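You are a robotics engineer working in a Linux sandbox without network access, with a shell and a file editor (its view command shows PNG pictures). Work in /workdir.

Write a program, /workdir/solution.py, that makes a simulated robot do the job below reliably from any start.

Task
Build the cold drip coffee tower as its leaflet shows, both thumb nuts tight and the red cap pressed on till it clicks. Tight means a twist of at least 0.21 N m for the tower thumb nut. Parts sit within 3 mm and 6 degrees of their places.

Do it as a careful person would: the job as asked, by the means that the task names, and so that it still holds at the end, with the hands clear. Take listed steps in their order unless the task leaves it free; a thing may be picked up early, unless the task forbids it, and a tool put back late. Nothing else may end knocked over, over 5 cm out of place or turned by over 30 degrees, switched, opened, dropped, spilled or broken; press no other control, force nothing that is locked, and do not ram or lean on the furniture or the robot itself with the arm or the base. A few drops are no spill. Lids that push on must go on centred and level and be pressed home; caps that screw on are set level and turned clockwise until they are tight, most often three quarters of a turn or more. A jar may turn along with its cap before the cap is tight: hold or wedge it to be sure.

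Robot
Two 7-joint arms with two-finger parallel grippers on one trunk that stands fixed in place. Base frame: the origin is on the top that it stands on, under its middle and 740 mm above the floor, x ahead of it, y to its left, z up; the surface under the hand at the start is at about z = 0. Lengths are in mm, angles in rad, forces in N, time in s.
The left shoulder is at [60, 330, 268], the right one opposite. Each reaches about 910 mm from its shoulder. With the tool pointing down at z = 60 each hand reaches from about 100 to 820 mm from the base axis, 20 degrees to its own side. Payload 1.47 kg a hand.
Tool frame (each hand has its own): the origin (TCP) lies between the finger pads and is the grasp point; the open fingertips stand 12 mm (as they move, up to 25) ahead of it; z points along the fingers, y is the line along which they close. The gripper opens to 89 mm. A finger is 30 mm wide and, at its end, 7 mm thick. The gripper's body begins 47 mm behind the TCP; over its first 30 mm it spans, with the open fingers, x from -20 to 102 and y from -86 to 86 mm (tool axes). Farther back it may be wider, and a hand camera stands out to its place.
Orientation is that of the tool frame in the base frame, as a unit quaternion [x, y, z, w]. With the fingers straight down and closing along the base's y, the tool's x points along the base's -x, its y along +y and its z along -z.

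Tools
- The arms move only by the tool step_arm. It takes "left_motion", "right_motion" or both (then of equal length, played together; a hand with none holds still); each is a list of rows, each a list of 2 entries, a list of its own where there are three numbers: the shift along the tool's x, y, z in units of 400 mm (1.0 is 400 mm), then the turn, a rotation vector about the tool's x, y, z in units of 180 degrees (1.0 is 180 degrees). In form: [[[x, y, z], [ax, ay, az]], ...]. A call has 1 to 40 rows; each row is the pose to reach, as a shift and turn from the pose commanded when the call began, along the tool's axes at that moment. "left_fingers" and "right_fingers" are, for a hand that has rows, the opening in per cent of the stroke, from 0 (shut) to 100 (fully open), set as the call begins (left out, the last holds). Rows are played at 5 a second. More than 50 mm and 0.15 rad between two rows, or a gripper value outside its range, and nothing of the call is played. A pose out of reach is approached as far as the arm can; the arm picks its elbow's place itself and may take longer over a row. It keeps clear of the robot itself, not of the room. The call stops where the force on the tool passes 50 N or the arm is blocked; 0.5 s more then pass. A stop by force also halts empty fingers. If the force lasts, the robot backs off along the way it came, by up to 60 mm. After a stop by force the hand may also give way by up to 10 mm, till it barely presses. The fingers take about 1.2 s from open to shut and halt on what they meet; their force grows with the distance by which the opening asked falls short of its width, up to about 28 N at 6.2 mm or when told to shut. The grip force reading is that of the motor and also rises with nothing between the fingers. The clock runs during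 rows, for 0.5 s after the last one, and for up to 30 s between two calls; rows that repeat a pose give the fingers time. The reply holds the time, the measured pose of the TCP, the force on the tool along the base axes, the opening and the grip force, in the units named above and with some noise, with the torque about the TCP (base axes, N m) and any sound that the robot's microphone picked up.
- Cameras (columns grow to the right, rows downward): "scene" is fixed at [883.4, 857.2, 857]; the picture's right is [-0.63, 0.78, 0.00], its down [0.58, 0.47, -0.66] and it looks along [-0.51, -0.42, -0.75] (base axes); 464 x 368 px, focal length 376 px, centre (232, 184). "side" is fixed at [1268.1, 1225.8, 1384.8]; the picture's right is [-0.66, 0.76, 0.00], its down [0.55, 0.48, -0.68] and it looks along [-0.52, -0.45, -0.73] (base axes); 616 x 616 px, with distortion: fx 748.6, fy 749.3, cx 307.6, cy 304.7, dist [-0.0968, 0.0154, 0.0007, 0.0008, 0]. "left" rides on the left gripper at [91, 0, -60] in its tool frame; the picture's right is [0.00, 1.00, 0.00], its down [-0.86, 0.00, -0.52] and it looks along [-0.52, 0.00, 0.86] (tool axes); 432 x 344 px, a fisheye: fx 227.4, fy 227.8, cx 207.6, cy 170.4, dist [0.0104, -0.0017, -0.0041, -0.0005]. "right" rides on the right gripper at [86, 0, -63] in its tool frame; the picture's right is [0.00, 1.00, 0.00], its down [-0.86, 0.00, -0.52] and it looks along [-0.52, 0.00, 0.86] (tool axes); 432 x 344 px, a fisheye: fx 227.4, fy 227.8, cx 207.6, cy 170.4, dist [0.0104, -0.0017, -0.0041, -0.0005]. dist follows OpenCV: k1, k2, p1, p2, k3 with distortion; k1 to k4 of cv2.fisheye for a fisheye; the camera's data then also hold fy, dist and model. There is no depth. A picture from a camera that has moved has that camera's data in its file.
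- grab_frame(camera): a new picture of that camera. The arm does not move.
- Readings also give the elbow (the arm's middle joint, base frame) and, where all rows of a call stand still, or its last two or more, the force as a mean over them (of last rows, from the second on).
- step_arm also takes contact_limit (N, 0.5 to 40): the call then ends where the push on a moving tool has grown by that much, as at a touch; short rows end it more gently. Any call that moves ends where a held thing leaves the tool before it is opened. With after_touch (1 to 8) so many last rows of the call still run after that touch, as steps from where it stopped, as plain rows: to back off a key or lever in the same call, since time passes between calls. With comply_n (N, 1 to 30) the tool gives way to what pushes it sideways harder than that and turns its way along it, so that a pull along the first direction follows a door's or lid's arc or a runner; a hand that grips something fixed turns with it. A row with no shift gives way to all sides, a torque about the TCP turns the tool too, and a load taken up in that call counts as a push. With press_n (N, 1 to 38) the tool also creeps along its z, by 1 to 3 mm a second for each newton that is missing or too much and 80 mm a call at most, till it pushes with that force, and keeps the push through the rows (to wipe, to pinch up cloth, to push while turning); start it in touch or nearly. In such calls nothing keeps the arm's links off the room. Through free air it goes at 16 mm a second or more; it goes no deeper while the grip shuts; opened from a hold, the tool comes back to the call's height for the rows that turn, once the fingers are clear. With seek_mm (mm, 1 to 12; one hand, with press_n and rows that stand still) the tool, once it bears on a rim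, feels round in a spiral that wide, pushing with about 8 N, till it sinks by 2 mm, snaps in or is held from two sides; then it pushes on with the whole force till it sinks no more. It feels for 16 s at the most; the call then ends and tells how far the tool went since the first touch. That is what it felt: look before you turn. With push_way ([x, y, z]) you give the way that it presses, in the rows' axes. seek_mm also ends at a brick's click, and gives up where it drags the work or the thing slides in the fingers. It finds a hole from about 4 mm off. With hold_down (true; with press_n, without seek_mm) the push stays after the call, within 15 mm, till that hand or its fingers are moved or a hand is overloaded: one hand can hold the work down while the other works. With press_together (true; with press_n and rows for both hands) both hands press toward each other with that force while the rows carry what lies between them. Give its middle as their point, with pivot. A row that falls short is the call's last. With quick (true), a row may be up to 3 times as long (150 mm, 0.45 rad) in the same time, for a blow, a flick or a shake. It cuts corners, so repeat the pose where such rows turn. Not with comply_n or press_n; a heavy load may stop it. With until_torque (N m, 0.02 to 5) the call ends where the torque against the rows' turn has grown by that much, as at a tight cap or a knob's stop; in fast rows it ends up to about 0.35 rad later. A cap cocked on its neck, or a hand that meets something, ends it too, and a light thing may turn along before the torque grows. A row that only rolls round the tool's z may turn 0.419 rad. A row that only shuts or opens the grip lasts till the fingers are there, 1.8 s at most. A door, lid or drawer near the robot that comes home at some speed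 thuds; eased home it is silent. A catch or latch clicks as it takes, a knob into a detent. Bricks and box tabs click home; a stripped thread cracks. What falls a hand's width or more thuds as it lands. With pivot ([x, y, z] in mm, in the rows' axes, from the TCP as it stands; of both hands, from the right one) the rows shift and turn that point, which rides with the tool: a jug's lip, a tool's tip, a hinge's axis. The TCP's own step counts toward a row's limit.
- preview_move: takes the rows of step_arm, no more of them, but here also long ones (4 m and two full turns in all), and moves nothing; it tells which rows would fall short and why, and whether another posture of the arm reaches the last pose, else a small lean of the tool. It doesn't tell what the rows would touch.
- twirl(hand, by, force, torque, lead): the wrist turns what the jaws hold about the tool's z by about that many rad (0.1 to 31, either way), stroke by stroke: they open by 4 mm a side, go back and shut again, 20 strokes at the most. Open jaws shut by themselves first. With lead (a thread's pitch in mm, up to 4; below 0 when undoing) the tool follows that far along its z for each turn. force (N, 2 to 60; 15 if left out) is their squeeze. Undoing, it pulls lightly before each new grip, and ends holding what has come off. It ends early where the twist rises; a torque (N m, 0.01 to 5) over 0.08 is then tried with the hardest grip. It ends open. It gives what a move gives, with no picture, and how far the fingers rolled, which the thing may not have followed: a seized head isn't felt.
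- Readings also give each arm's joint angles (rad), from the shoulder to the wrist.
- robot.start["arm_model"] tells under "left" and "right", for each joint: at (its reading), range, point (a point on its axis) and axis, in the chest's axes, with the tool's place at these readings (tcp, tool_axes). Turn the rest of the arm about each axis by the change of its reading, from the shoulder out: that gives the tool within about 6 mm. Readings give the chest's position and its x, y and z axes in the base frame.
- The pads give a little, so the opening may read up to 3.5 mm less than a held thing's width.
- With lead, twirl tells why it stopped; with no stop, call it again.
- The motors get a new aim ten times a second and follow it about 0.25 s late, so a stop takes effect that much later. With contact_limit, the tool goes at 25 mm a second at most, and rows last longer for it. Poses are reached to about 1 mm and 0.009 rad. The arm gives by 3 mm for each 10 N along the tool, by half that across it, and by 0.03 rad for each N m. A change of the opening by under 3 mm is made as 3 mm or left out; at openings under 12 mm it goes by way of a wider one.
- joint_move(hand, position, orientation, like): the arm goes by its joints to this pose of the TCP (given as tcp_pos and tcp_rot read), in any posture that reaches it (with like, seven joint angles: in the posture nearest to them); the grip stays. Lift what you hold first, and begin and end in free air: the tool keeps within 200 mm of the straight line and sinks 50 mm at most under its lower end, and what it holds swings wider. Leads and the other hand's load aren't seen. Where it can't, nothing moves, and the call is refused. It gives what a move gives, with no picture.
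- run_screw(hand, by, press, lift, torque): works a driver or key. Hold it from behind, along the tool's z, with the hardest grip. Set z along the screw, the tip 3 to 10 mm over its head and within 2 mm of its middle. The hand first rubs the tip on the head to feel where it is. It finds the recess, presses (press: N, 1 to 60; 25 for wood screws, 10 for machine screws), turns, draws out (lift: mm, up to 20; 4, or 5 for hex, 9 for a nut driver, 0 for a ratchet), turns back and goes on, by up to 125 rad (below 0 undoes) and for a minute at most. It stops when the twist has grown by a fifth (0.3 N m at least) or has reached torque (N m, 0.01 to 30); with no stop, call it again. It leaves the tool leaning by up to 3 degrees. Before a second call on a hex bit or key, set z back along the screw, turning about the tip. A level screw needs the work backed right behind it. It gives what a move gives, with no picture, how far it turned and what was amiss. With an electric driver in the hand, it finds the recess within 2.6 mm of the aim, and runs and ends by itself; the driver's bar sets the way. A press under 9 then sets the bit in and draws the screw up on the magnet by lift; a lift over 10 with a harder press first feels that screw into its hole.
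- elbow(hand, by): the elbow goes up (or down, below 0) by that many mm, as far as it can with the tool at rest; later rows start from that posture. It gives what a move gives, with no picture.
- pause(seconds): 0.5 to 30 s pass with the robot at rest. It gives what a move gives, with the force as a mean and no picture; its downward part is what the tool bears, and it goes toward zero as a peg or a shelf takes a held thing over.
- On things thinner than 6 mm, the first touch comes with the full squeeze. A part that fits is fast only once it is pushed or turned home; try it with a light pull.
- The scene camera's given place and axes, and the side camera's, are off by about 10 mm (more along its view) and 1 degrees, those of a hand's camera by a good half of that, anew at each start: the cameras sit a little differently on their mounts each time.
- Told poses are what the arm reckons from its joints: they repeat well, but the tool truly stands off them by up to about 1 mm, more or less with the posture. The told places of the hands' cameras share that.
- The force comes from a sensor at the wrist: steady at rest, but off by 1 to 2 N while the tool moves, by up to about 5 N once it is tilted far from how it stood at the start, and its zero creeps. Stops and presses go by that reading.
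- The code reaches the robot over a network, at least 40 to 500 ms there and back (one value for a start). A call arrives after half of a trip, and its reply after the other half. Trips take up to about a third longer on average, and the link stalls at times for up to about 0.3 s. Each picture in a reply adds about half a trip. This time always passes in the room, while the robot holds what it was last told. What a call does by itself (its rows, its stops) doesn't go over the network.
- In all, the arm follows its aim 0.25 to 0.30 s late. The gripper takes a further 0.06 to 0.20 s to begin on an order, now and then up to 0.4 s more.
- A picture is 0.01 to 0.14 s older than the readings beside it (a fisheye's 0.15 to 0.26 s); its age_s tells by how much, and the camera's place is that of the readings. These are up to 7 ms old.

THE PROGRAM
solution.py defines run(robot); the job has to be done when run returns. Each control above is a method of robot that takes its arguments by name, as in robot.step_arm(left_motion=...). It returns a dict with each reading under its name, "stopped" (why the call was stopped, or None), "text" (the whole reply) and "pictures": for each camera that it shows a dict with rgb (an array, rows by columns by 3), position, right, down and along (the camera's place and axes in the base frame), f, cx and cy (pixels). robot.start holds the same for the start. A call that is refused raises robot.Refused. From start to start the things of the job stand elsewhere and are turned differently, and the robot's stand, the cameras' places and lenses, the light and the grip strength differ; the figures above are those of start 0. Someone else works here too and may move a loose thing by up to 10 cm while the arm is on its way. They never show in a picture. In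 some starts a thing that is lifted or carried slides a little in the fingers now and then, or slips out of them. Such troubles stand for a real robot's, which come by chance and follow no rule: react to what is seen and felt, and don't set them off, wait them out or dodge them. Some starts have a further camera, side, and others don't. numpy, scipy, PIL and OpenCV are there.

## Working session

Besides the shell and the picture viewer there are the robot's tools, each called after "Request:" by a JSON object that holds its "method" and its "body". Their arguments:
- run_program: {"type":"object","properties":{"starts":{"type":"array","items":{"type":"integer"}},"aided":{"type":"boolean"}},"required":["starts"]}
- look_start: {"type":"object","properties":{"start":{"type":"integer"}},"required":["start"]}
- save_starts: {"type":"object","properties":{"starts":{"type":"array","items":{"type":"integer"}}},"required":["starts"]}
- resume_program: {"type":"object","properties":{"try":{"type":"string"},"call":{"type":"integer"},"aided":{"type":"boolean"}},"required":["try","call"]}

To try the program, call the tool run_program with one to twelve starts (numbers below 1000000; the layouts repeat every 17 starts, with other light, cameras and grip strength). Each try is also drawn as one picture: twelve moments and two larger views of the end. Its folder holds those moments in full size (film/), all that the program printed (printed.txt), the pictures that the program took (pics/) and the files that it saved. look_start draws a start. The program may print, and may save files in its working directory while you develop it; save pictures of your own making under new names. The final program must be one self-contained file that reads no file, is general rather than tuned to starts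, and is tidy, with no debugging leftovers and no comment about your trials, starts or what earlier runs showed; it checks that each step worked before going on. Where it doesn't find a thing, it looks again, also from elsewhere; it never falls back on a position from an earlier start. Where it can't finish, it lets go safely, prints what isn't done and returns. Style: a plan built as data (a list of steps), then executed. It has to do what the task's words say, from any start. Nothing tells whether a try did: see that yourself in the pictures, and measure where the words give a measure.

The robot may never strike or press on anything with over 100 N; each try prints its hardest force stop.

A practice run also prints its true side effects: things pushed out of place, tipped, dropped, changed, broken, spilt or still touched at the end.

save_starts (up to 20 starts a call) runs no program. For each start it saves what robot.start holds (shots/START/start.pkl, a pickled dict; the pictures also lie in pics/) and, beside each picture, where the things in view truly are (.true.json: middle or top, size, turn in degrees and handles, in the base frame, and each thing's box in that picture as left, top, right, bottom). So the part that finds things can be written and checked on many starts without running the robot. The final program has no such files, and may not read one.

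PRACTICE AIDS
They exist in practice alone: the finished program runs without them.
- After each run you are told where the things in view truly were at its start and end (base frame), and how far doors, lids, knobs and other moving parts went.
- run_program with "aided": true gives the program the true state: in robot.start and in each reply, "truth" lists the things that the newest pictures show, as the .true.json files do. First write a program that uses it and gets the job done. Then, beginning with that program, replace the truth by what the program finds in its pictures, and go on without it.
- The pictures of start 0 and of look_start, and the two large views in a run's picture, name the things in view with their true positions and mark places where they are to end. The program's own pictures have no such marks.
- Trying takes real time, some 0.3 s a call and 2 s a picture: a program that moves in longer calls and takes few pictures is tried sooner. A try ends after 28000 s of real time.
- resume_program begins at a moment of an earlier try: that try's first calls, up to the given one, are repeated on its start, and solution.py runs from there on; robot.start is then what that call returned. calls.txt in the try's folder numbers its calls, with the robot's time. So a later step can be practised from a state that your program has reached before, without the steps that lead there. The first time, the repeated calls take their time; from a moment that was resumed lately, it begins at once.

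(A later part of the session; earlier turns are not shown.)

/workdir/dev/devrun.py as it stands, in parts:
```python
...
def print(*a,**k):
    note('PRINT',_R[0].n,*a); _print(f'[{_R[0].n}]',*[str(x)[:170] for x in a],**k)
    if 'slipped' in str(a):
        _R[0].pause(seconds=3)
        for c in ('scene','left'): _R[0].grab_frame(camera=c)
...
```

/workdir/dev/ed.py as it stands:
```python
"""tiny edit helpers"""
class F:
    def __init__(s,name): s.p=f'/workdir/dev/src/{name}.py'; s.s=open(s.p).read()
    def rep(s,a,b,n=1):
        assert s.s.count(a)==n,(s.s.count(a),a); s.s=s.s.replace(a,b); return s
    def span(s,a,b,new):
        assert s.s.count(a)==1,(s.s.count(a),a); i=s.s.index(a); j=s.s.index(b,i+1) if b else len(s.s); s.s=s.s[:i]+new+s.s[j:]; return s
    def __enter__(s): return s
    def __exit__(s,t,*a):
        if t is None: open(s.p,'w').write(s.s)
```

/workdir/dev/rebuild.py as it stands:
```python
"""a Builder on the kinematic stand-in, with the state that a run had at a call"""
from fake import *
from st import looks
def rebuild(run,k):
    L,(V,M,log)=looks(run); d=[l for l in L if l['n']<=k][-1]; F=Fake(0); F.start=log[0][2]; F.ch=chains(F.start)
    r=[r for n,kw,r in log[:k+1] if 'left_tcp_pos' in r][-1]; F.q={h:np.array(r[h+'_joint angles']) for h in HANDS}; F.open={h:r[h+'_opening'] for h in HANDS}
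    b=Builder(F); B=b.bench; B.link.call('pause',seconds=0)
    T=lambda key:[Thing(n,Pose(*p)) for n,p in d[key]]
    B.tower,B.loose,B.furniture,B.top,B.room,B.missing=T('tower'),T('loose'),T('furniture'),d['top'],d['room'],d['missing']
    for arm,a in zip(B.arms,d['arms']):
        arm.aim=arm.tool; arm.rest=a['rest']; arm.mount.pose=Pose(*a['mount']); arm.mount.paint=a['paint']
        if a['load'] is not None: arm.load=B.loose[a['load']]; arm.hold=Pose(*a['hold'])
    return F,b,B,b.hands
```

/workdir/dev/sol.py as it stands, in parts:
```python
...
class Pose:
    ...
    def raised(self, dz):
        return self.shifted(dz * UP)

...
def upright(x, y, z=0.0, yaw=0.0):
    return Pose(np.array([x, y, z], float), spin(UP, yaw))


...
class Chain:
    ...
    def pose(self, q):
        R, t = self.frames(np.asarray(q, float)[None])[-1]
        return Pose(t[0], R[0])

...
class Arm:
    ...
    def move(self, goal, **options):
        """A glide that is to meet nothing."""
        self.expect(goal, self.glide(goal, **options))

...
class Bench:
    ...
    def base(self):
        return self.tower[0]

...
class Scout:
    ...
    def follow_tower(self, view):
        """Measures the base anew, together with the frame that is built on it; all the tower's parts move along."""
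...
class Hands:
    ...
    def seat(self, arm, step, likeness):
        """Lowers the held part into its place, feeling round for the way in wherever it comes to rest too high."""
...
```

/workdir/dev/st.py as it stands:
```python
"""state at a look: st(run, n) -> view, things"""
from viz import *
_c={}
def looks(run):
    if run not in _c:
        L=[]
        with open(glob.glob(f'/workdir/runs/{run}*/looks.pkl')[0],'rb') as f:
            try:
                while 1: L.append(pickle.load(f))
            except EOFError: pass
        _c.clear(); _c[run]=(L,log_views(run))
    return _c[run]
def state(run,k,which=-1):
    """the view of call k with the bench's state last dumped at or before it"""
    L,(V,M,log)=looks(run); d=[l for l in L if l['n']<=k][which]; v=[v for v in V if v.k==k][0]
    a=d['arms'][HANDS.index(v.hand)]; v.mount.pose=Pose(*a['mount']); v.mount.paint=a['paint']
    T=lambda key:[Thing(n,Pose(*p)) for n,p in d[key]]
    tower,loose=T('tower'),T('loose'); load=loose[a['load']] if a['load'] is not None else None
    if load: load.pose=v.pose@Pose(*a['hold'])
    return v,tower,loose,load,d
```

View /workdir/v/a.png

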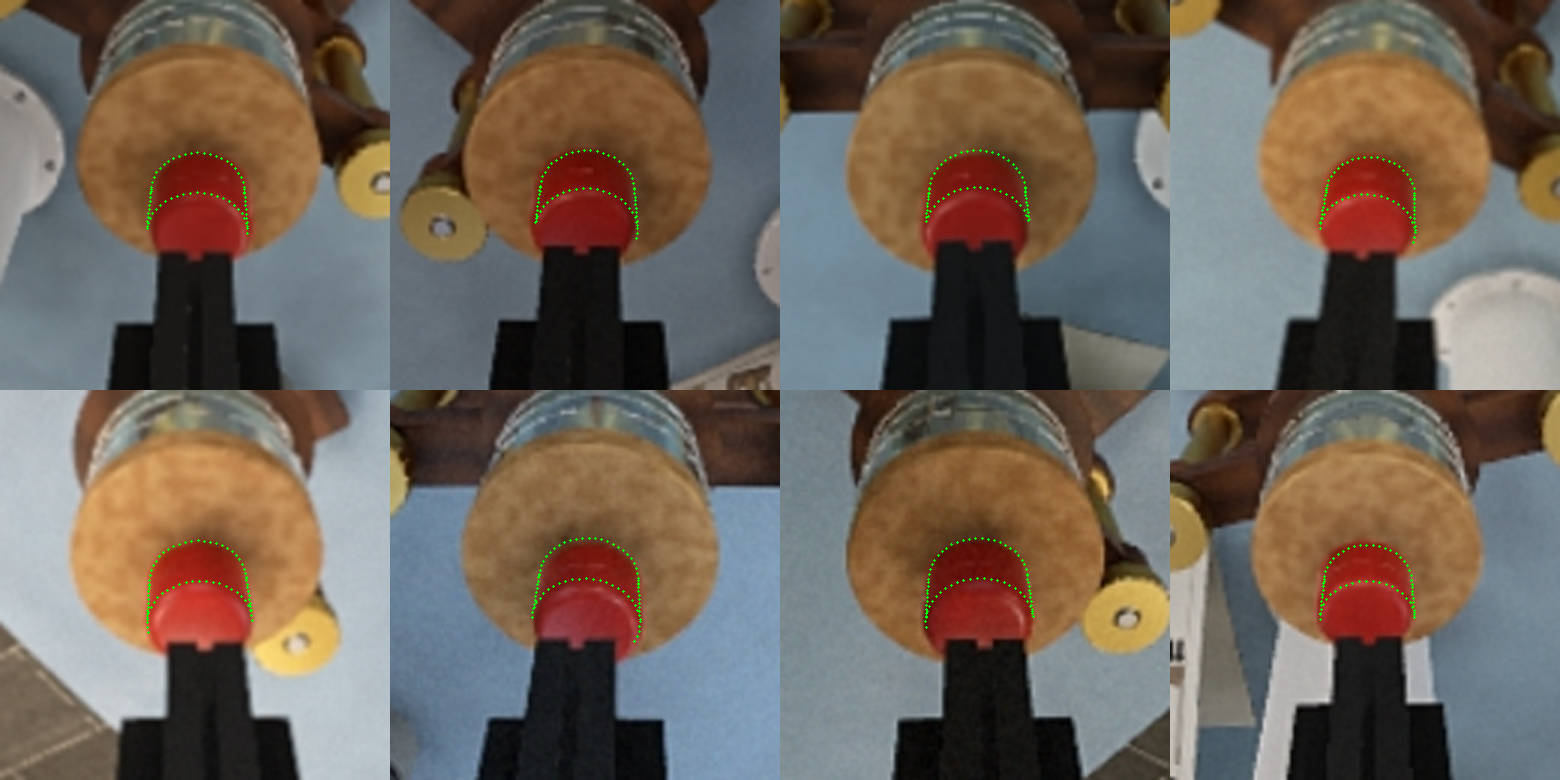

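```bash
cd /workdir/dev; python - <<'E'
from rebuild import *
from st import state
for run,k in (('028_start171',489),('028_start175',788),('028_start182',580)):
    v,tower,loose,load,d=state(run,k)
    F,b,B,H=rebuild(run,k-1) if 0 else rebuild(run,k)
    print(d['tag'],d['n'],[(t.kind,t.pose.p) for t in B.tower[::13]], B.base.pose.R)
    b.scout.follow_tower(v)
    print([(t.kind,t.pose.p) for t in B.tower[::13]],B.base.pose.R)
    print([np.linalg.det(t.pose.R) for t in B.tower])
    print([(l['n'],l['tag'],l['tower'][-1][1][0]) for l in looks(run)[0][-5:]])
E
```

```text
inspect 488 [('base', array([350.42, 309.9 ,   0.07])), ('lid', array([350.39, 309.65, 223.65]))] [[-0.04 -0.99 -0.  ]
 [ 0.98 -0.04  0.  ]
 [-0.   -0.    0.93]]
[('base', array([350.64, 310.06,  -0.09])), ('lid', array([350.61, 309.82, 206.93]))] [[-0.04 -0.97  0.  ]
 [ 0.96 -0.04  0.  ]
 [-0.    0.    0.86]]
[np.float64(0.8063618244985982), np.float64(0.8063618244986083), np.float64(0.806361824498677), np.float64(0.8063618244992291), np.float64(0.8063618245036492), np.float64(0.806361824539005), np.float64(0.8063618248218549), np.float64(0.8063618270846552), np.float64(0.8063618451870579), np.float64(0.8063624865296153), np.float64(0.8063830097607695), np.float64(0.8065313221813925), np.float64(0.8077188039785346), np.float64(0.8172818162888544), np.float64(0.8979765166743499)]
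[(478, 'sight', array([350.29, 309.3 , 237.14])), (479, 'sight_load', array([350.27, 309.48, 232.43])), (483, 'inspect', array([350.27, 309.48, 232.43])), (484, 'step', array([350.3 , 309.73, 263.  ])), (488, 'inspect', array([350.3 , 309.73, 263.  ]))]
inspect 787 [('base', array([313.42, 115.21,  -0.08])), ('lid', array([313.09, 115.64, 215.34]))] [[ 0.99 -0.08  0.  ]
 [ 0.08  0.96  0.  ]
 [-0.    0.    0.89]]
[('base', array([312.95, 115.07,  -0.18])), ('lid', array([312.63, 115.49, 191.36]))] [[ 0.99 -0.08  0.  ]
 [ 0.09  0.93 -0.  ]
 [-0.    0.    0.79]]
[np.float64(0.7366497297363644), np.float64(0.7366497297363765), np.float64(0.736649729736467), np.float64(0.7366497297371833), np.float64(0.7366497297429168), np.float64(0.7366497297887861), np.float64(0.7366497301557419), np.float64(0.7366497330913845), np.float64(0.7366497565765351), np.float64(0.7366505886222879), np.float64(0.7366772145825884), np.float64(0.7368696372216326), np.float64(0.7384108288497494), np.float64(0.7508569746325572), np.float64(0.8582830126108539)]
[(777, 'sight', array([312.93, 116.17, 235.38])), (778, 'sight_load', array([312.8 , 115.9 , 228.31])), (782, 'inspect', array([312.8 , 115.9 , 228.31])), (783, 'step', array([313.13, 115.45, 263.  ])), (787, 'inspect', array([313.13, 115.45, 263.  ]))]
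inspect 579 [('base', array([238.79, 283.46,   0.01])), ('lid', array([238.81, 283.33, 225.56]))] [[ 0.09 -0.96  0.  ]
 [ 0.99  0.09  0.  ]
 [-0.    0.    0.94]]
[('base', array([238.63, 283.17,   0.08])), ('lid', array([238.65, 283.04, 211.04]))] [[ 0.09 -0.92  0.  ]
 [ 0.99  0.09  0.  ]
 [-0.    0.    0.87]]
[np.float64(0.7996889470774217), np.float64(0.7996889470774312), np.float64(0.7996889470775032), np.float64(0.7996889470780718), np.float64(0.7996889470826238), np.float64(0.7996889471190416), np.float64(0.7996889474103807), np.float64(0.7996889497410996), np.float64(0.7996889683868482), np.float64(0.799689628979354), np.float64(0.7997107682276766), np.float64(0.7998635329525527), np.float64(0.8010867017675145), np.float64(0.8109396309876445), np.float64(0.8942532902245431)]
[(569, 'sight', array([238.91, 283.56, 237.24])), (570, 'sight_load', array([239.05, 282.91, 233.23])), (574, 'inspect', array([239.05, 282.91, 233.23])), (575, 'step', array([239.03, 283.05, 263.  ])), (579, 'inspect', array([239.03, 283.05, 263.  ]))]
```

```bash
cd /workdir/dev; python - <<'E'
from ed import F
with F('60_scout') as f:
    f.rep("part.pose = pose @ seat\n","part.pose = upright(*pose(seat.p), pose.yaw + seat.yaw)\n")
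with F('80_plan') as f:
    f.rep("arm.move(goal.raised(5), step=10, rest=2)","arm.move(goal.raised(5), step=5, rest=2, contact_limit=6)")
E
cat > stats.py <<'E'
import sys,glob,re,collections,numpy as np
ins=collections.defaultdict(list); low=collections.defaultdict(list); sl=collections.defaultdict(list); dur=collections.defaultdict(list); fin=collections.defaultdict(list)
for p in sorted(glob.glob(f'/workdir/runs/{sys.argv[1]}_start*/notes.txt')):
    st=None; n=0; s=p.split('start')[1][:3]; t0=None
    for l in open(p):
        w=l.split()
        if w[0]=='==':
            if st: low[st].append((n,s)); dur[st].append(float(w[2][:-1])-t0)
            if st and n: fin[st].append(h)
            st=' '.join(w[3:6:2]); n=0; t0=float(w[2][:-1])
        elif w[1]=='inspect': ins[st].append((float(w[3]),s,w[0]))
        elif w[1]=='lower': n+=1; h=float(w[2])
        elif w[1]=='sight_load': sl[st].append((float(w[2]),s,w[0]))
for k in ins: print(k,'| inspect',*[f'{a}({b}:{c})' for a,b,c in sorted(ins[k])[:2]],'| load',*[f'{a}({b}:{c})' for a,b,c in sorted(sl[k])[:2]],'| lowers',[a for a,b in low[k]] if k[:3]=='set' else '',max(low[k],default=''),'| final',(min(fin[k]),max(fin[k])) if fin[k] else '','| s',np.median(dur[k]) if dur[k] else '')
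E
python stats.py 028; sed -n '/set the sleeve on one/,/set the nut on one/p' ../runs/028_start175/notes.txt | cut -c1-150 | grep -v 'sight\|carry'; python slips.py 028 | cut -c1-300; cat slides.py | head -30
```

```text
set carafe | inspect 0.54(175:59) 0.55(181:56) | load 0.53(175:52) 0.53(181:49) | lowers [1, 1, 1, 1, 1, 1, 1, 1, 1, 1] (1, '186') | final (0.5, 1.1) | s 53.0
set shelf | inspect 0.47(175:82) 0.49(181:87) | load 0.57(176:234) 0.62(179:248) | lowers [1, 1, 1, 2, 2, 2, 1, 8, 1, 1, 1, 1, 1, 1, 1, 1, 1, 1, 1, 1] (8, '175') | final (-0.1, 4.8) | s 54.5
set cup | inspect 0.66(174:117) 0.67(181:120) | load 0.54(174:110) 0.56(174:112) | lowers [1, 1, 1, 1, 1, 1, 1, 1, 2, 1] (2, '185') | final (0.2, 0.7) | s 51.5
set sieve | inspect 0.4(181:144) 0.44(175:130) | load 0.42(175:123) 0.42(186:143) | lowers [1, 1, 1, 1, 1, 1, 1, 1, 1, 1] (1, '186') | final (-0.4, 0.4) | s 53.0
set spreader | inspect 0.54(174:185) 0.54(181:178) | load 0.41(175:152) 0.42(174:180) | lowers [1, 1, 1, 1, 1, 1, 1, 1, 1, 1] (1, '186') | final (0.2, 1.2) | s 53.0
set sleeve | inspect 0.52(182:262) 0.54(186:211) | load 0.47(175:222) 0.54(175:268) | lowers [1, 1, 1, 3, 1, 5, 1, 1, 1, 2, 1, 1, 1, 1, 1, 1, 1, 1, 1, 1] (5, '174') | final (-0.2, 3.5) | s 55.5
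set nut | inspect 0.72(171:253) 0.72(175:559) | load 0.53(175:549) 0.56(171:246) | lowers [1, 1, 1, 1, 1, 2, 2, 2, 1, 1, 2, 1, 1, 1, 2, 5, 2, 2, 1, 1] (5, '182') | final (-0.5, 2.0) | s 51.0
tighten nut | inspect 0.66(186:372) 0.67(174:494) | load | lowers  (0, '186') | final  | s 142.5
set jar | inspect 0.45(175:635) 0.47(181:474) | load 0.49(175:628) 0.51(173:536) | lowers [1, 1, 1, 1, 1, 1, 1, 1, 1, 1] (1, '186') | final (0.3, 1.0) | s 50.5
set valve | inspect 0.46(173:570) 0.51(179:500) | load 0.49(173:565) 0.5(179:493) | lowers [1, 1, 1, 1, 1, 1, 1, 1, 1, 1] (1, '186') | final (-0.4, 0.4) | s 54.0
set lid | inspect 0.7(181:530) 0.71(186:565) | load 0.46(175:751) 0.48(175:749) | lowers [1, 1, 1, 1, 1, 1, 1, 1, 1, 1] (1, '186') | final (0.2, 0.7) | s 55.0
set cap | inspect 0.56(186:590) 0.65(181:560) | load 0.45(174:611) 0.5(174:609) | lowers [1, 1, 1, 1, 1, 3, 1, 1, 1, 1] (3, '179') | final (0.2, 0.9) | s 53.5
press cap | inspect 0.0(171:489) 0.0(176:587) | load | lowers   | final  | s 
== 157 349s set the sleeve on one post
   167 confirm right err [ 0.5 -0.4 -0. ] true z 0.0 tilt 0
   169 confirm right err [ 0.2  0.2 -0.1] true z 0.0 tilt 0
PRINT 174 set the sleeve on one post: the sleeve slipped out of the fingers
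   213 confirm right err [ 23.7 -24.6  14.4] true z -4.0 tilt 90
   215 confirm right err [ 23.9 -24.4  14.3] true z -4.0 tilt 90
   258 confirm left err [-32.9   2.1  14.4] true z -4.0 tilt 90
   260 confirm left err [-33.3   2.2  14.4] true z -4.0 tilt 90
   305 confirm right err [-0.5  0.1 -0. ] true z 0.0 tilt 0
   307 confirm right err [-0.3  0.  -0.1] true z 0.0 tilt 0
   319 lower -0.0 F [0.3 0.  0.4]
   322 inspect sleeve 0.64 seen-thought [ 0.  -0.9  0.2] err [0.4 0.2 0.2] true z 118.0 tilt 0
== 322 705s set the sleeve on the other post
   333 confirm left err [ 0.8 -0.3 -0.2] true z 0.0 tilt 0
   335 confirm left err [ 0.9  0.2 -0.3] true z 0.0 tilt 0
   347 lower -0.2 F [-0.4  0.   0.1]
   350 inspect sleeve 0.58 seen-thought [0.1 0.1 0. ] err [0.3 0.2 0. ] true z 118.0 tilt 0
== 350 767s set the shelf
   357 confirm left err [-0.8  0.7 -0.2] true z 0.0 tilt 0
   359 confirm left err [-0.6  0.9 -0.1] true z 0.0 tilt 0
PRINT 364 set the shelf: the shelf slipped out of the fingers
   393 confirm left err [-0.2  0.2 -0.6] true z 0.0 tilt 0
   395 confirm left err [-0.4  0.6 -0.1] true z 0.0 tilt 0
   407 lower 26.3 F [-0.4  0.4 -0.2]
   410 lower 27.4 F [-0.1  0.4  0.3]
   413 lower 27.6 F [-0.7  0.5  0.2]
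   418 lower 27.3 F [-0.6  0.6  0.1]
   421 lower 11.8 F [-0.6  0.1 -0.4]
   424 lower 12.4 F [ 0.   0.4 -0.5]
   427 lower 11.6 F [-1.2  0.5  0.3]
   430 lower 0.2 F [-0.5  0.1  0.7]
   433 inspect shelf 0.57 seen-thought [0.1 0.9 0.3] err [0.3 0.5 0.3] true z 184.0 tilt 0
== 433 911s set the nut on one post
028_start175 174 step_arm brass post sleeve gripped [305.0, -9.0, 72.7] open 21.7 | call from [304.7, -9.2, 92.8] +2.2s to [247.7, -12.0, 119.9] +4.4s open 0.0 [] -> [([303.0, 316.0, 33.0], 0), ([336.0, -56.0, 11.0], 90)]
028_start175 364 step_arm tower shelf gripped [271.8, 450.4, 26.4] open 15.6 | call from [271.6, 450.7, 47.1] +2.4s to [274.8, 415.8, 74.3] +4.6s open 0.0 [] -> [([313.0, 115.0, 112.0], 0), ([247.0, 459.0, 6.0], 0)]
"""in-hand slides from the truth"""
from viz import *
for run in sys.argv[1:]:
    V,M,log=log_views(run); first=None; out=[]; n=0
    for v in V:
        if v.reading[v.hand+'_gripper_force']<10 or not v.truth or v.opening<3: first=None; continue
        tip=v.pose(fingertip(v.opening)*UP); t=min(v.truth,key=lambda t:np.linalg.norm((np.subtract(t['centre'],tip))*[1,1,.3]))
        d=v.pose.inv()(t['centre'])
        if first is None: first=d; n+=1; t0=v.reading['time_s']; continue
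        if np.linalg.norm(d-first)>2.2: out.append(f"{v.k}:{t['name'].split()[-1]} {(d-first).round(0)} tilt{t['tilt']} +{v.reading['time_s']-t0:.0f}s"); first=d
    print(run,n,'picks, N',np.median([v.reading[v.hand+'_gripper_force'] for v in V if v.reading[v.hand+'_gripper_force']>10]),*out)
```

```bash
cd /workdir && wc -l dev/src/*.py && python dev/mk.py && wc -l solution.py && cat dev/mk.py
```

```text
   119 dev/src/00_head.py
   164 dev/src/10_kin.py
   176 dev/src/20_shapes.py
   231 dev/src/30_see.py
   183 dev/src/35_find.py
   152 dev/src/40_space.py
   152 dev/src/50_arm.py
   223 dev/src/55_bench.py
   189 dev/src/60_scout.py
   405 dev/src/70_build.py
   199 dev/src/80_plan.py
  2193 total
2193 solution.py
"""solution.py = src parts + dev additions"""
import sys,glob
src=''.join(open(f).read() for f in sorted(glob.glob('/workdir/dev/src/*.py')))
for f in sys.argv[1:]: src+='\n\n'+(f if '=' in f else open('/workdir/dev/'+f).read())
open('/workdir/solution.py','w').write(src)
compile(src,'s','exec')
```

```bash
cd /workdir && cat dev/src/70_build.py dev/src/80_plan.py
```

```text
# ---------------------------------------------------------------- handling the parts

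@dataclass(frozen=True)
class Grip:
    width: float
    height: float          # over the part's foot: of the fingertips if it stands, of the pads if it lies on its side
    flange: float = 0.0    # the height that the fingers must stay above


GRIPS = {
    "carafe": Grip(58, 26), "shelf": Grip(16.5, 2), "cup": Grip(48.4, 33, 30), "sieve": Grip(11.2, 51.5),
    "spreader": Grip(52, 2), "sleeve": Grip(22, 48), "nut": Grip(30, 2), "jar": Grip(58.4, 36),
    "valve": Grip(7.8, 60), "lid": Grip(58, 7.5), "cap": Grip(21.4, 2.5),
}
SIDE_GRIPS = {
    "carafe": Grip(58, 34), "cup": Grip(48.4, 53), "sieve": Grip(8, 33), "spreader": Grip(52, 20), "sleeve": Grip(15.6, 38),
    "nut": Grip(30, 20), "jar": Grip(58.4, 45), "valve": Grip(7.8, 37), "lid": Grip(58, 21), "cap": Grip(21.4, 16),
}
YAWS = np.radians(np.arange(0, 360, 15))
PITCHES = (0, 0.25, -0.25, 0.5, -0.5)
SEARCH = [radius * heading(2 * np.pi * k / count) for radius, count in ((1.2, 6), (2.3, 10), (3.4, 14)) for k in range(count)]
ROOM_TO_TAKE, ROOM_TO_LEAVE = 18.0, 8.0
HOVER = 18.0
STRAINED = 1.8
HEADLONG = 2.5
LEAD = 1.25 / (2 * np.pi)    # of the posts' thread, in mm a radian
TWIST = 0.28
UNLIKENESS = np.float32([0.1, 0, 0.4, 0, 0.5, 0.1, 0.08])


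@dataclass(frozen=True)
class Grasp:
    """The tool's pose in a part's axes (standing for all the part's likenesses) and the width between the fingers."""
    tool: Pose
    width: float
    most_room: float = ROOM_TO_TAKE

    def opening(self, room):
        return min(self.width + min(room, self.most_room), WIDEST)


def grasp_at(tips, axes, width):
    return Grasp(Pose(tips, axes) @ Pose(-fingertip(width) * UP), width)


def leaning_grasp(grip, yaw, pitch):
    """A grasp across a part's axis; where the fingers have to stay high for their lean, their lower half grips."""
    axes, least = fingers_down(yaw, pitch), grip.flange + 2 + 15 * abs(np.sin(pitch))
    aside = 6 * np.sign(axes[2, 0]) * (least > grip.height + 4)
    return grasp_at(max(grip.height, least) * UP + aside * heading(yaw), axes, grip.width)


def grasps(kind):
    """The grasps with which a part can be fitted into the tower."""
    grip = GRIPS[kind]
    if kind == "shelf":
        return [grasp_at(28.6 * heading(at) + grip.height * UP, fingers_down(at + side * np.pi / 2), grip.width)
                for at, side in ((np.radians(80), 1), (np.radians(100), -1))]
    return [leaning_grasp(grip, 0, pitch) for pitch in PITCHES]


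def passing_grasps(kind):
    """Further grasps, good enough to take a part to a better place on the table."""
    grip = GRIPS[kind]
    if kind == "shelf":
        return [leaning_grasp(replace(grip, width=74), yaw, pitch) for pitch in PITCHES for yaw in (0, 0.7, -0.7)]
    return [leaning_grasp(grip, 0, pitch) for pitch in (-0.8, 0.8)]


def side_grasps(part, leans):
    """Grasps across a fallen part that lean toward its top by these angles, with the camera on either side."""
    grip = SIDE_GRIPS[part.kind]
    point = part.pose(grip.height * UP) if part.pose.tilt < HEADLONG else part.pose.p * FLAT + 7 * UP
    toward = angle_about(UP, heading(np.pi / 2), part.pose.R[:, 1])
    found = []
    for lean in leans:
        back, across = (np.sin(angle) * heading(toward) + np.cos(angle) * UP for angle in (lean, lean - np.pi / 2))
        corner = point - (back + across) * min((point[2] - 2) / (back + across)[2], 10)
        found += [Grasp(part.pose.inv() @ grasp_at(corner + 15 * across, axes, grip.width).tool, grip.width, 10)
                  for axes in (fingers_down(toward + np.pi, lean), fingers_down(toward, -lean))]
    return found


def likenesses(kind, pose):
    """The poses that a part cannot be told apart in, as far as a grasp on it stays level."""
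    yaws = (0, np.pi) if kind == "shelf" else YAWS if abs(pose.R[2, 2]) > 0.8 else (0,)
    return [pose @ upright(0, 0, 0, yaw) for yaw in yaws]


def rolled(pose, angle, step, lead=0.0):
    """Poses that roll the tool about its z in steps, and advance it by lead for each radian."""
    return [pose @ upright(0, 0, lead * part, part) for part in np.linspace(0, angle, int(abs(angle) / step) + 2)[1:]]


def roll_of(start, pose):
    return (start.inv() @ pose).yaw


def height_of(thing):
    return thing.pose(np.vstack(pieces(thing.kind)))[:, 2].max()


@dataclass(frozen=True)
class Errand:
    """One arm's way of taking a part from its origin to a place, with its postures over both."""
    arm: Arm
    grasp: Grasp
    origin: Pose
    above: np.ndarray
    place: Pose
    aloft: np.ndarray
    hover: np.ndarray


class Hands:
    """Picks parts up, sets them down and fits them together."""

    def __init__(self, bench, scout):
        self.bench, self.scout = bench, scout

    def ways_to(self, arm, part, poses, grasp, room):
        """Approaches to a grasp on a part at any of these poses."""
        opening = grasp.opening(room)
        return self.bench.approaches(arm, [pose @ grasp.tool for pose in poses], hand_balls(opening),
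                                     laden_balls(opening, part, grasp.tool.inv()), part)

    def errand(self, part, arm, grasp, starts, ends, height):
        """Joins an approach to a part's origin with one to its place, by a lane unless the part is in hand; or None."""
        if not starts or not ends:
            return None
        hold = grasp.tool.inv()
        hand = laden_balls(grasp.width, part, hold)
        firsts, lasts = (np.float32([way.bottom for way in ways]) for ways in (starts, ends))
        costs = np.add.outer([way.cost + 0.03 * np.abs(way.top - arm.q) @ JOINT_COST for way in starts], [way.cost for way in ends])
        costs += np.abs(firsts[:, None] - lasts) @ UNLIKENESS
        for last_chance in [False] * 5 + [True]:
            i, j = np.unravel_index(costs.argmin(), costs.shape)
            start, end = starts[i], ends[j]
            hover = arm.chain.follow(end.top, stepped([arm.chain.pose(end.top), end.goal.raised(height)], 30))
            if len(hover) and (arm.load and last_chance or self.bench.haul(arm, start.bottom, hover[-1], height + 4, hand, part)):
                return Errand(arm, grasp, start.goal @ hold, start.top, end.goal @ hold, end.top, hover[-1])
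            costs += 2 * np.outer(*(np.exp(-np.abs(rows - rows[k]) @ JOINT_COST) for rows, k in ((firsts, i), (lasts, j))))
        return None

    def choices(self, part, pose, options, room):
        """The arms and grasps with which a part can be handled at a pose, with their approaches; strained ones last."""
        strained = []
        for grasp in options:
            for arm in self.bench.handiest(pose.p):
                ways = self.ways_to(arm, part, likenesses(part.kind, pose), grasp, room)
                if ways and ways[0].cost < STRAINED + 8 / room:
                    yield arm, grasp, ways
                elif ways:
                    strained.append((arm, grasp, ways))
        yield from sorted(strained, key=lambda choice: choice[2][0].cost)

    def delivery(self, part, origin, height, placers):
        """The errand of the first of the placers that can take a part from an origin, or None."""
        origins = likenesses(part.kind, origin)
        errands = (self.errand(part, arm, grasp, self.ways_to(arm, part, origins, grasp, ROOM_TO_TAKE), ends, height)
                   for arm, grasp, ends in placers)
        return next(filter(None, errands), None)

    def removal(self, part, places, pickers):
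        """The errand of the first of the pickers that can take a part to one of these poses on the table, or None."""
        for arm, grasp, starts in pickers:
            lift = max(2 - hand_gaps([places[0] @ grasp.tool], finger_balls(grasp.width), level(0))[0], 0)
            ends = self.ways_to(arm, part, [place.raised(lift) for place in places], grasp, ROOM_TO_LEAVE)
            errand = lift < 10 and self.errand(part, arm, grasp, starts, ends, HOVER)
            if errand:
                return errand
        return None

    def free_spots(self, part, arms):
        """Bare places of the table, those that are easiest for these arms first."""
        bench = self.bench
        spots = np.array([(x, y, 0.0) for x in range(-100, 800, 50) for y in range(-600, 900, 50)])
        radius = np.ptp(np.vstack(pieces(part.kind)), axis=0).max() / 2
        clutter = np.array(bench.clutter([part]))
        clutter[:, 7] = 0
        room = np.minimum(bench.floor_space(spots) - 40, distances(spots, clutter).min(1)) - radius
        strain = sum((arm.reach(spots) - 420) ** 2 for arm in arms) / 100 ** 2
        order = np.argsort(strain + 150 / np.maximum(room, 1) + np.linalg.norm(spots - part.pose.p, axis=1) / 150)
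        return [upright(*spots[k], yaw) for k in order[room[order] > 20][:12]
                for yaw in ((0, np.pi / 2) if part.kind == "shelf" else (0,))]

    def fetch(self, part, place, height):
        """Brings a part to so high over its place; if no grasp suits both ends, by way of a free spot."""
        options = grasps(part.kind)
        placers, again = itertools.tee(self.choices(part, place, options, ROOM_TO_LEAVE))
        errand = self.delivery(part, part.pose, height, placers)
        if not errand:
            placers = list(again)[:2]
            pickers = list(itertools.islice(self.choices(part, part.pose, options + passing_grasps(part.kind), ROOM_TO_TAKE), 2))
            if not placers or not pickers:
                raise Trouble(f"no arm can {'take' if placers else 'set'} the {part.kind} there")
            for spot in self.free_spots(part, [pickers[0][0], placers[0][0]]):
                errand = self.delivery(part, spot, height, placers)
                passing = errand and self.removal(part, likenesses(part.kind, spot), pickers)
                if passing:
                    self.take(part, passing)
                    self.set_down(passing.arm, passing.place)
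                    break
            else:
                raise Trouble(f"there is no room to pass the {part.kind} on")
        self.take(part, errand)
        return errand

    def stand_up(self, part):
        """Gives a fallen part a quarter turn toward upright, or else lays it down where and how that is easier."""
        side = SIDE_TILTS[part.kind]
        tilts = (side, np.pi) if part.pose.tilt > HEADLONG else (0, side)
        for tilt, leans in zip(tilts, ((0.8, 1.0, 0.6), (0, 0.35, -0.35))):
            pickers = list(itertools.islice(self.choices(part, part.pose, side_grasps(part, leans), ROOM_TO_TAKE), 6))
            for spot in self.free_spots(part, [pickers[0][0]])[:6] if pickers else []:
                yaws = pickers[0][0].bearing(spot.p) + np.pi + np.arange(-2, 3) * 0.4 if tilt == tilts[1] else YAWS
                errand = self.removal(part, [spot @ resting(part.kind, tilt, yaw) for yaw in yaws], pickers)
                if errand:
                    self.take(part, errand)
                    self.set_down(errand.arm, errand.place)
                    return self.scout.forget(part)
        raise Trouble(f"no arm can stand the {part.kind} up")

    def take(self, part, errand):
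        """Picks a part up and carries it to over its place."""
        arm, grasp = errand.arm, errand.grasp
        part.pose = errand.origin
        self.bench.travel(arm, errand.above)
        arm.fingers(grasp.opening(ROOM_TO_TAKE))
        try:
            self.close_in(arm, part, grasp)
        except Trouble:
            self.scout.forget(part)
            raise
        self.scout.measure(arm.look(), part, 3)
        arm.grip(part)
        arm.move(arm.aim.raised(20), step=8)
        self.carry(arm, errand)

    def close_in(self, arm, part, grasp):
        self.confirm(arm, part)
        tips = (part.pose @ grasp.tool)(fingertip(grasp.width) * UP)
        arm.move((part.pose @ grasp.tool).raised(max(height_of(part) - tips[2], 0) + 18), step=20, rest=2)
        self.confirm(arm, part)
        arm.move(part.pose @ grasp.tool, step=5, contact_limit=8)
        arm.fingers(0)
        if abs(arm.opening + 0.8 - grasp.width) > 3:
            raise Trouble(f"the fingers shut to {arm.opening:.0f} mm on the {part.kind}")

    def confirm(self, arm, part):
        """Makes sure from above that a part is where it was, and measures it."""
        view, before = arm.look(), part.pose
        chart = self.scout.take_stock([view], part.pose.p, 200, part)
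        if part not in self.bench.loose:
            raise Trouble(f"the {part.kind} is not where it was")
        self.scout.identify(chart, BOLD_PARTS + FINE_PARTS)
        self.scout.measure(view, part, 10)
        if np.linalg.norm(part.pose.p - before.p) > 12:
            raise Trouble(f"the {part.kind} has moved")

    def carry(self, arm, errand):
        """Takes the held part to just over its place: low and along a lane if there is one, else through free air."""
        hover = arm.chain.pose(errand.hover)
        drop = (hover @ arm.hold).p[2] - errand.place.p[2] + 4
        for leeway in (LEEWAY, LEEWAY, 2 * LEEWAY):
            haul = self.bench.haul(arm, arm.q, errand.hover, drop, arm.hand(), arm.load, leeway)
            if haul:
                before, swivel, after = haul
                arm.tour(before)
                if arm.swing(swivel):
                    return arm.tour(after)
        self.bench.swing(arm, errand.aloft)
        arm.move(hover, step=CARRY_STEP)

    def set_down(self, arm, spot):
        """Sets the held part on the table right under it."""
        part = arm.load
        self.sight_load(arm, arm.look())
        goal = spot @ arm.hold.inv()
        arm.glide(goal.raised(-min(hand_gaps([goal], finger_balls(arm.opening), level(0))[0] - 1, 5)), step=1.5, contact_limit=4)
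        self.let_go(arm)
        part.pose = upright(*spot.p[:2], 0, spot.yaw)

    def put_away(self, arm):
        """Takes the held part to a free spot and leaves it there."""
        part, hand = arm.load, Grasp(arm.hold.inv(), arm.opening)
        self.bench.rise(arm)
        tilt = part.pose.tilt * (part.pose.tilt > 0.5)
        for spot in self.free_spots(part, [arm]):
            places = [spot @ resting(part.kind, tilt, yaw) for yaw in YAWS]
            errand = self.removal(part, places, [(arm, hand, [Approach(0, arm.aim, arm.q, arm.q)])])
            if errand:
                self.carry(arm, errand)
                return self.set_down(arm, errand.place)
        raise Trouble(f"there is no room to put the {part.kind} down")

    def unload(self):
        """As a last resort, lowers what a hand holds onto whatever is under it."""
        for arm in self.bench.arms:
            if arm.load:
                arm.glide(arm.aim.raised(-arm.load.pose.p[2] - 2), step=3, contact_limit=4)
                self.let_go(arm)

    def let_go(self, arm):
        arm.load = None
        if arm.opening > 3:
            arm.fingers(min(arm.opening + 1 + ROOM_TO_LEAVE, WIDEST))
        arm.move(arm.aim.raised(25), step=10, rest=2)

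    def sight_load(self, arm, view):
        """Measures how the held part sits in the fingers, where it may have slid."""
        part, others, held = arm.load, self.bench.besides(arm.load), arm.tool @ arm.hold
        spread = np.array([0.8, 0.8, 1.5, 0.02, 0.02, 0.03 * (part.kind == "shelf")])
        firm, part.pose = best_fit([view], part.kind, [held], spread * [1, 1, 0.07, 1, 1, 1], others)
        slides = [held.raised(-by) for by in (2.5, 5, 7.5, 10)]
        if firm < BORNE_OUT:
            slides += [held.shifted(by * arm.tool.R[:, 0]) for by in (-6, -3, 3, 6)]
        score, pose = best_fit([view], part.kind, slides, spread, others)
        if score > firm + 0.05:
            part.pose = pose
        arm.hold = arm.tool.inv() @ part.pose
        return max(firm, score)

    def place_of(self, step):
        base = self.bench.base.pose
        return upright(*base([step.x, 0, 0])[:2], step.seat, base.yaw)

    def sight(self, arm, step):
        """Measures the held part and what is to take it in one picture, so that the camera's errors cancel.

        Gives the place to aim at: in line with the mate, and as near the base's axis as the play allows.
        """
        bench, view = self.bench, arm.look()
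        self.scout.follow_tower(view)
        self.sight_load(arm, view)
        if step.mate == "base":
            return self.place_of(step)
        built = [part for part in bench.tower if part.kind in ("base", step.mate)][-1]
        spread = np.array([1, 1, 0.2, 0, 0, 0.005 * (step.mate == "posts")])
        _, mate = best_fit([view], step.mate, [built.pose], spread, bench.besides(built), (2.5, 1.5, 1.5))
        place = upright(*mate([step.x, 0, 0])[:2], step.seat, mate.yaw)
        off = (self.place_of(step).p - place.p) * FLAT
        return place.shifted(unit(off) * min(np.linalg.norm(off), step.play))

    def seat(self, arm, step, likeness):
        """Lowers the held part into its place, feeling round for the way in wherever it comes to rest too high."""
        twist = upright(0, 0, 0, likeness.yaw - self.bench.base.pose.yaw)
        ledges = np.subtract(step.ledges, step.seat)
        arm.move((self.sight(arm, step) @ twist @ arm.hold.inv()).raised(ledges[0] + 4), step=3, rest=2)
        place = self.sight(arm, step) @ twist
        arm.move((place @ arm.hold.inv()).raised(ledges[0] + 2), step=3)
        untried, offset, rim = list(SEARCH), np.zeros(3), ledges[0]
        for probe in range(2 * len(SEARCH)):
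            goal = (place @ arm.hold.inv()).shifted(offset)
            height = self.lower(arm, goal, ledges)
            if height < min(0.45 * ledges[-1], 8):
                return
            push = arm.read("contact_force") * FLAT
            if height < rim - 5.5:
                untried, rim = [offset + each for each in SEARCH], height
            arm.glide(goal.raised(height + 1.5), step=2)
            if probe % 8 == 2:
                self.sight_load(arm, arm.look())
            elif untried:
                lead = offset + 1.2 * unit(push) if np.linalg.norm(push) > 1.5 else np.mean(untried, 0)
                offset = untried.pop(np.linalg.norm(untried - lead, axis=1).argmin())
            else:
                break
            aside = (place @ arm.hold.inv()).shifted(offset)
            arm.glide(aside.raised(arm.aim.p[2] - aside.p[2]), step=1, contact_limit=4)
        raise Trouble(f"the {arm.load.kind} does not go in")

    def lower(self, arm, goal, ledges):
        """Goes down toward the goal till something is met, slowly where that may be; gives the height left."""
        slow = [(ledge + 4, ledge - 5) for ledge in ledges] + [(7, -3)]
        heights = [arm.aim.p[2] - goal.p[2]]
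        while heights[-1] > -3:
            heights.append(heights[-1] - (1.4 if any(high + 3 > heights[-1] > low for high, low in slow) else 4))
        for first in range(1, len(heights), 38):
            if arm.glide_through([goal.raised(height) for height in heights[first:first + 38]], contact_limit=4):
                break
        return arm.tool.p[2] - goal.p[2]

    def screw(self, arm, nut, middle, way):
        """Turns a nut on stroke by stroke, briskly till near the end of its way; tells whether it has taken the twist."""
        back, forth = self.bench.roll_room(arm, arm.q, middle, arm.hand(), nut)
        stroke, opening, start = back + forth, arm.opening, middle @ upright(0, 0, 0, -back)
        if stroke < 0.7:
            arm.shunned.append(arm.q)
            raise Trouble("the wrist has no room to turn")
        for turned in np.arange(0, way + 12, stroke):
            arm.expect(start, arm.glide_through([arm.aim] * 2 + rolled(arm.aim, -roll_of(start, arm.aim), 0.4), opening))
            arm.glide(start, opening=0, rest=2)
            if abs(arm.opening + 0.8 - GRIPS["nut"].width) > 3:
                raise Trouble(f"the fingers shut to {arm.opening:.0f} mm on the nut")
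            idle = arm.read("moment")[2]
            arm.glide_through(rolled(start, stroke, 0.4 if turned + stroke < way - 5 else 0.15, LEAD), until_torque=0.12)
            for pose in rolled(arm.aim, max(stroke - roll_of(start, arm.aim), 0), 0.06)[:10]:
                if arm.read("moment")[2] - idle > TWIST:
                    return True
                if roll_of(start, pose) < stroke - 0.02:
                    arm.glide_through([pose])
        return False


# ---------------------------------------------------------------- the job

@dataclass(frozen=True)
class Step:
    action: str
    kind: str
    mate: str              # what takes the part
    seat: float            # height of its foot in its place
    ledges: tuple = ()     # heights of its foot at which it may catch on the way there
    x: float = 0.0         # along the base, from its middle
    play: float = 0.0      # how far it can safely be set off its mate's middle

    def __str__(self):
        return f"{self.action} the {self.kind}" + ("" if not self.x else " on one post" if self.x < 0 else " on the other post")


PLAN = [
    Step("set", "carafe", "base", 20, (24.2,)),
    Step("set", "shelf", "posts", 106, (212,)),
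    Step("set", "cup", "shelf", 92, (118,), play=0.6),
    Step("set", "sieve", "cup", 96, (146,), play=0.5),
    Step("set", "spreader", "cup", 140, (160, 146), play=0.6),
    Step("set", "sleeve", "posts", 118, (212,), -POST),
    Step("set", "sleeve", "posts", 118, (212,), POST),
    Step("set", "shelf", "posts", 184, (212,)),
    Step("set", "nut", "posts", 203.5, (212,), -POST),
    Step("tighten", "nut", "posts", 196, x=-POST),
    Step("set", "nut", "posts", 203.5, (212,), POST),
    Step("tighten", "nut", "posts", 196, x=POST),
    Step("set", "jar", "shelf", 178, (196,), play=0.6),
    Step("set", "valve", "jar", 182, (246, 185.5), play=0.4),
    Step("set", "lid", "jar", 240, (269, 261, 246), play=0.5),
    Step("set", "cap", "valve", 263, (269,)),
    Step("press", "cap", "valve", 262),
]
TRIES = 8
HARDEST_PUSH = 43.0


class Builder:
    """Carries out the steps of the plan."""

    def __init__(self, robot):
        self.bench = Bench(robot)
        self.scout = Scout(self.bench)
        self.hands = Hands(self.bench, self.scout)

    def carry_out(self, step):
        for _ in range(TRIES):
            try:
                self.empty_hands()
                return getattr(self, step.action)(step)
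            except Lost:
                raise
            except Trouble as trouble:
                print(f"{step}: {trouble}")
        raise Trouble(f"gave up after {TRIES} tries")

    def find(self, kind):
        """The part of a kind that is nearest to the base; one that has fallen over is stood up first."""
        bench = self.bench
        for _ in range(5):
            for wanted in ("base", kind):
                if wanted in bench.missing:
                    self.scout.hunt(wanted)
            parts = [part for part in bench.loose if part.kind == kind]
            if not parts or not bench.tower:
                raise Lost(f"the {kind if bench.tower else 'base'} is nowhere to be seen")
            part = min(parts, key=lambda part: (part.pose.tilt < 0.5, np.linalg.norm(part.pose.p - bench.base.pose.p)))
            if part.pose.tilt < 0.5:
                return part
            self.hands.stand_up(part)
        raise Trouble(f"the {kind} does not stay upright")

    def set(self, step):
        bench, hands, part = self.bench, self.hands, self.find(step.kind)
        errand = hands.fetch(part, hands.place_of(step), step.ledges[0] - step.seat + HOVER)
        arm, bench.link.heard = errand.arm, ""
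        try:
            hands.seat(arm, step, errand.place)
        except Slip as slip:
            print(f"{step}: {slip}")
        hands.let_go(arm)
        part.pose = hands.place_of(step)
        if self.inspect(arm, part)[0] < BORNE_OUT:
            arm.move(arm.aim.raised(30), rest=2)
            if self.inspect(arm, part)[0] < BORNE_OUT:
                self.scout.forget(part)
                raise Trouble(f"the {part.kind} is not to be seen in its place")
        bench.loose.remove(part)
        bench.tower.append(part)

    def inspect(self, arm, part, rises=(0,)):
        """Measures a part of the tower, which may stand higher than thought by any of these; gives agreement and pose."""
        view = arm.look()
        self.scout.follow_tower(view)
        spread = np.array([1, 1, 1.5, 0, 0, 0.01 * (part.kind == "shelf")])
        return best_fit([view], part.kind, [part.pose.raised(rise) for rise in rises], spread, self.bench.besides(part))

    def built(self, step):
        place = self.hands.place_of(step).p
        return min((part for part in self.bench.tower if part.kind == step.kind), key=lambda part: np.linalg.norm(part.pose.p - place))

    def go_over(self, part, grasp, opening, rolling=False):
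        """Brings the arm that can best get at a part of the tower (and roll about it) to just over it."""
        bench, bare = self.bench, hand_balls(opening)
        goals = [pose @ grasp.tool for pose in likenesses(part.kind, part.pose)]
        options = [(way.cost + 0.1 * np.abs(way.top - arm.q) @ JOINT_COST + abs(arm.reach(part.pose.p) - 420) / 300, arm, way)
                   for arm in bench.arms for way in bench.approaches(arm, goals, bare, bare, part)]
        least, best = np.inf, None
        for cost, arm, way in sorted(options, key=lambda option: option[0]):
            if rolling and cost < least:
                cost += 4 / (sum(bench.roll_room(arm, way.bottom, way.goal, bare, part)) + 0.05) - 1.4
            if cost < least:
                least, best = cost, (arm, way)
        if not best:
            raise Trouble(f"no arm can get at the {part.kind}")
        arm, way = best
        bench.travel(arm, way.top)
        arm.fingers(opening)
        arm.move(way.goal.raised(22), step=20, rest=2)
        return arm

    def tighten(self, step):
        """Runs a nut down its thread, looking at it between rounds of strokes, till it takes the twist."""
        nut, grasp = self.built(step), grasps("nut")[0]
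        opening = grasp.opening(10)
        arm, tight = self.go_over(nut, grasp, opening, rolling=True), False
        for _ in range(6):
            score, seen = self.inspect(arm, nut, step.seat - nut.pose.p[2] + np.arange(4) * 2.5)
            if score < BORNE_OUT:
                raise Trouble("the nut is not to be seen on its post")
            left = np.clip(seen.p[2] - step.seat, 0, 7.5)
            nut.pose = self.hands.place_of(step).raised(left)
            if tight and left < 2.5:
                return
            middle = Pose(upright(*seen.p[:2], step.seat + 3)(grasp.tool.p), fingers_down(arm.aim.yaw))
            arm.move(middle, step=4, contact_limit=6)
            tight = self.hands.screw(arm, nut, middle, left / LEAD)
            arm.fingers(opening)
            arm.move(middle.raised(24), step=8, rest=2)
        raise Trouble("the nut does not get tight")

    def press(self, step):
        """Pushes on the cap with the shut fingers, a little harder each time and straight down, till it clicks."""
        link, cap = self.bench.link, self.built(step)
        if link.clicked:
            return
        top = grasp_at(14.9 * UP, fingers_down(0), 0)
        arm = self.go_over(cap, top, 0)
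        score, seen = self.inspect(arm, cap, (-3, 0, 3))
        if score < BORNE_OUT:
            raise Trouble("the cap is not to be seen on the valve")
        goal = Pose(seen(top.tool.p), arm.aim.R)
        arm.move(goal.raised(5), step=5, rest=2, contact_limit=6)
        idle = arm.read("contact_force")[2]
        arm.glide(goal.raised(-6), step=1, contact_limit=4)
        aims, touch = [arm.aim], arm.tool.p
        while not link.clicked and len(aims) < 16 and arm.read("contact_force")[2] - idle < HARDEST_PUSH:
            aims.append(aims[-1].shifted(0.8 * (touch - arm.tool.p) * FLAT - 1.3 * UP))
            if arm.glide(aims[-1], rest=1):
                break
            arm.aim = aims[-1]
        arm.glide_through([aim for aim in aims[::-1] if aim.p[2] >= arm.aim.p[2]] + [aims[0].raised(2)])
        arm.move(goal.raised(25), step=10, rest=2)
        if not link.clicked:
            raise Trouble("the cap did not click")

    def empty_hands(self):
        """Sets down what a hand still holds."""
        for arm in self.bench.arms:
            if arm.load and not arm.holding:
                self.scout.forget(arm.load)
                arm.load = None
            elif arm.load:
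                self.hands.put_away(arm)
            elif arm.read("gripper_force") > 10 and arm.opening > 3:
                self.hands.let_go(arm)

    def withdraw(self):
        """Leaves both hands empty and clear of the work."""
        for move in (self.empty_hands, self.hands.unload, *(functools.partial(self.bench.make_way, arm) for arm in self.bench.arms)):
            try:
                move()
            except Trouble as trouble:
                print(f"While clearing the hands: {trouble}")


def run(robot):
    builder, left = Builder(robot), list(PLAN)
    try:
        builder.scout.survey()
        while left:
            builder.carry_out(left[0])
            left.pop(0)
    except Trouble as trouble:
        print(f"Stopped: {trouble}.")
    builder.withdraw()
    print("Not done: " + "; ".join(map(str, left)) if left else "The tower is built.")
```

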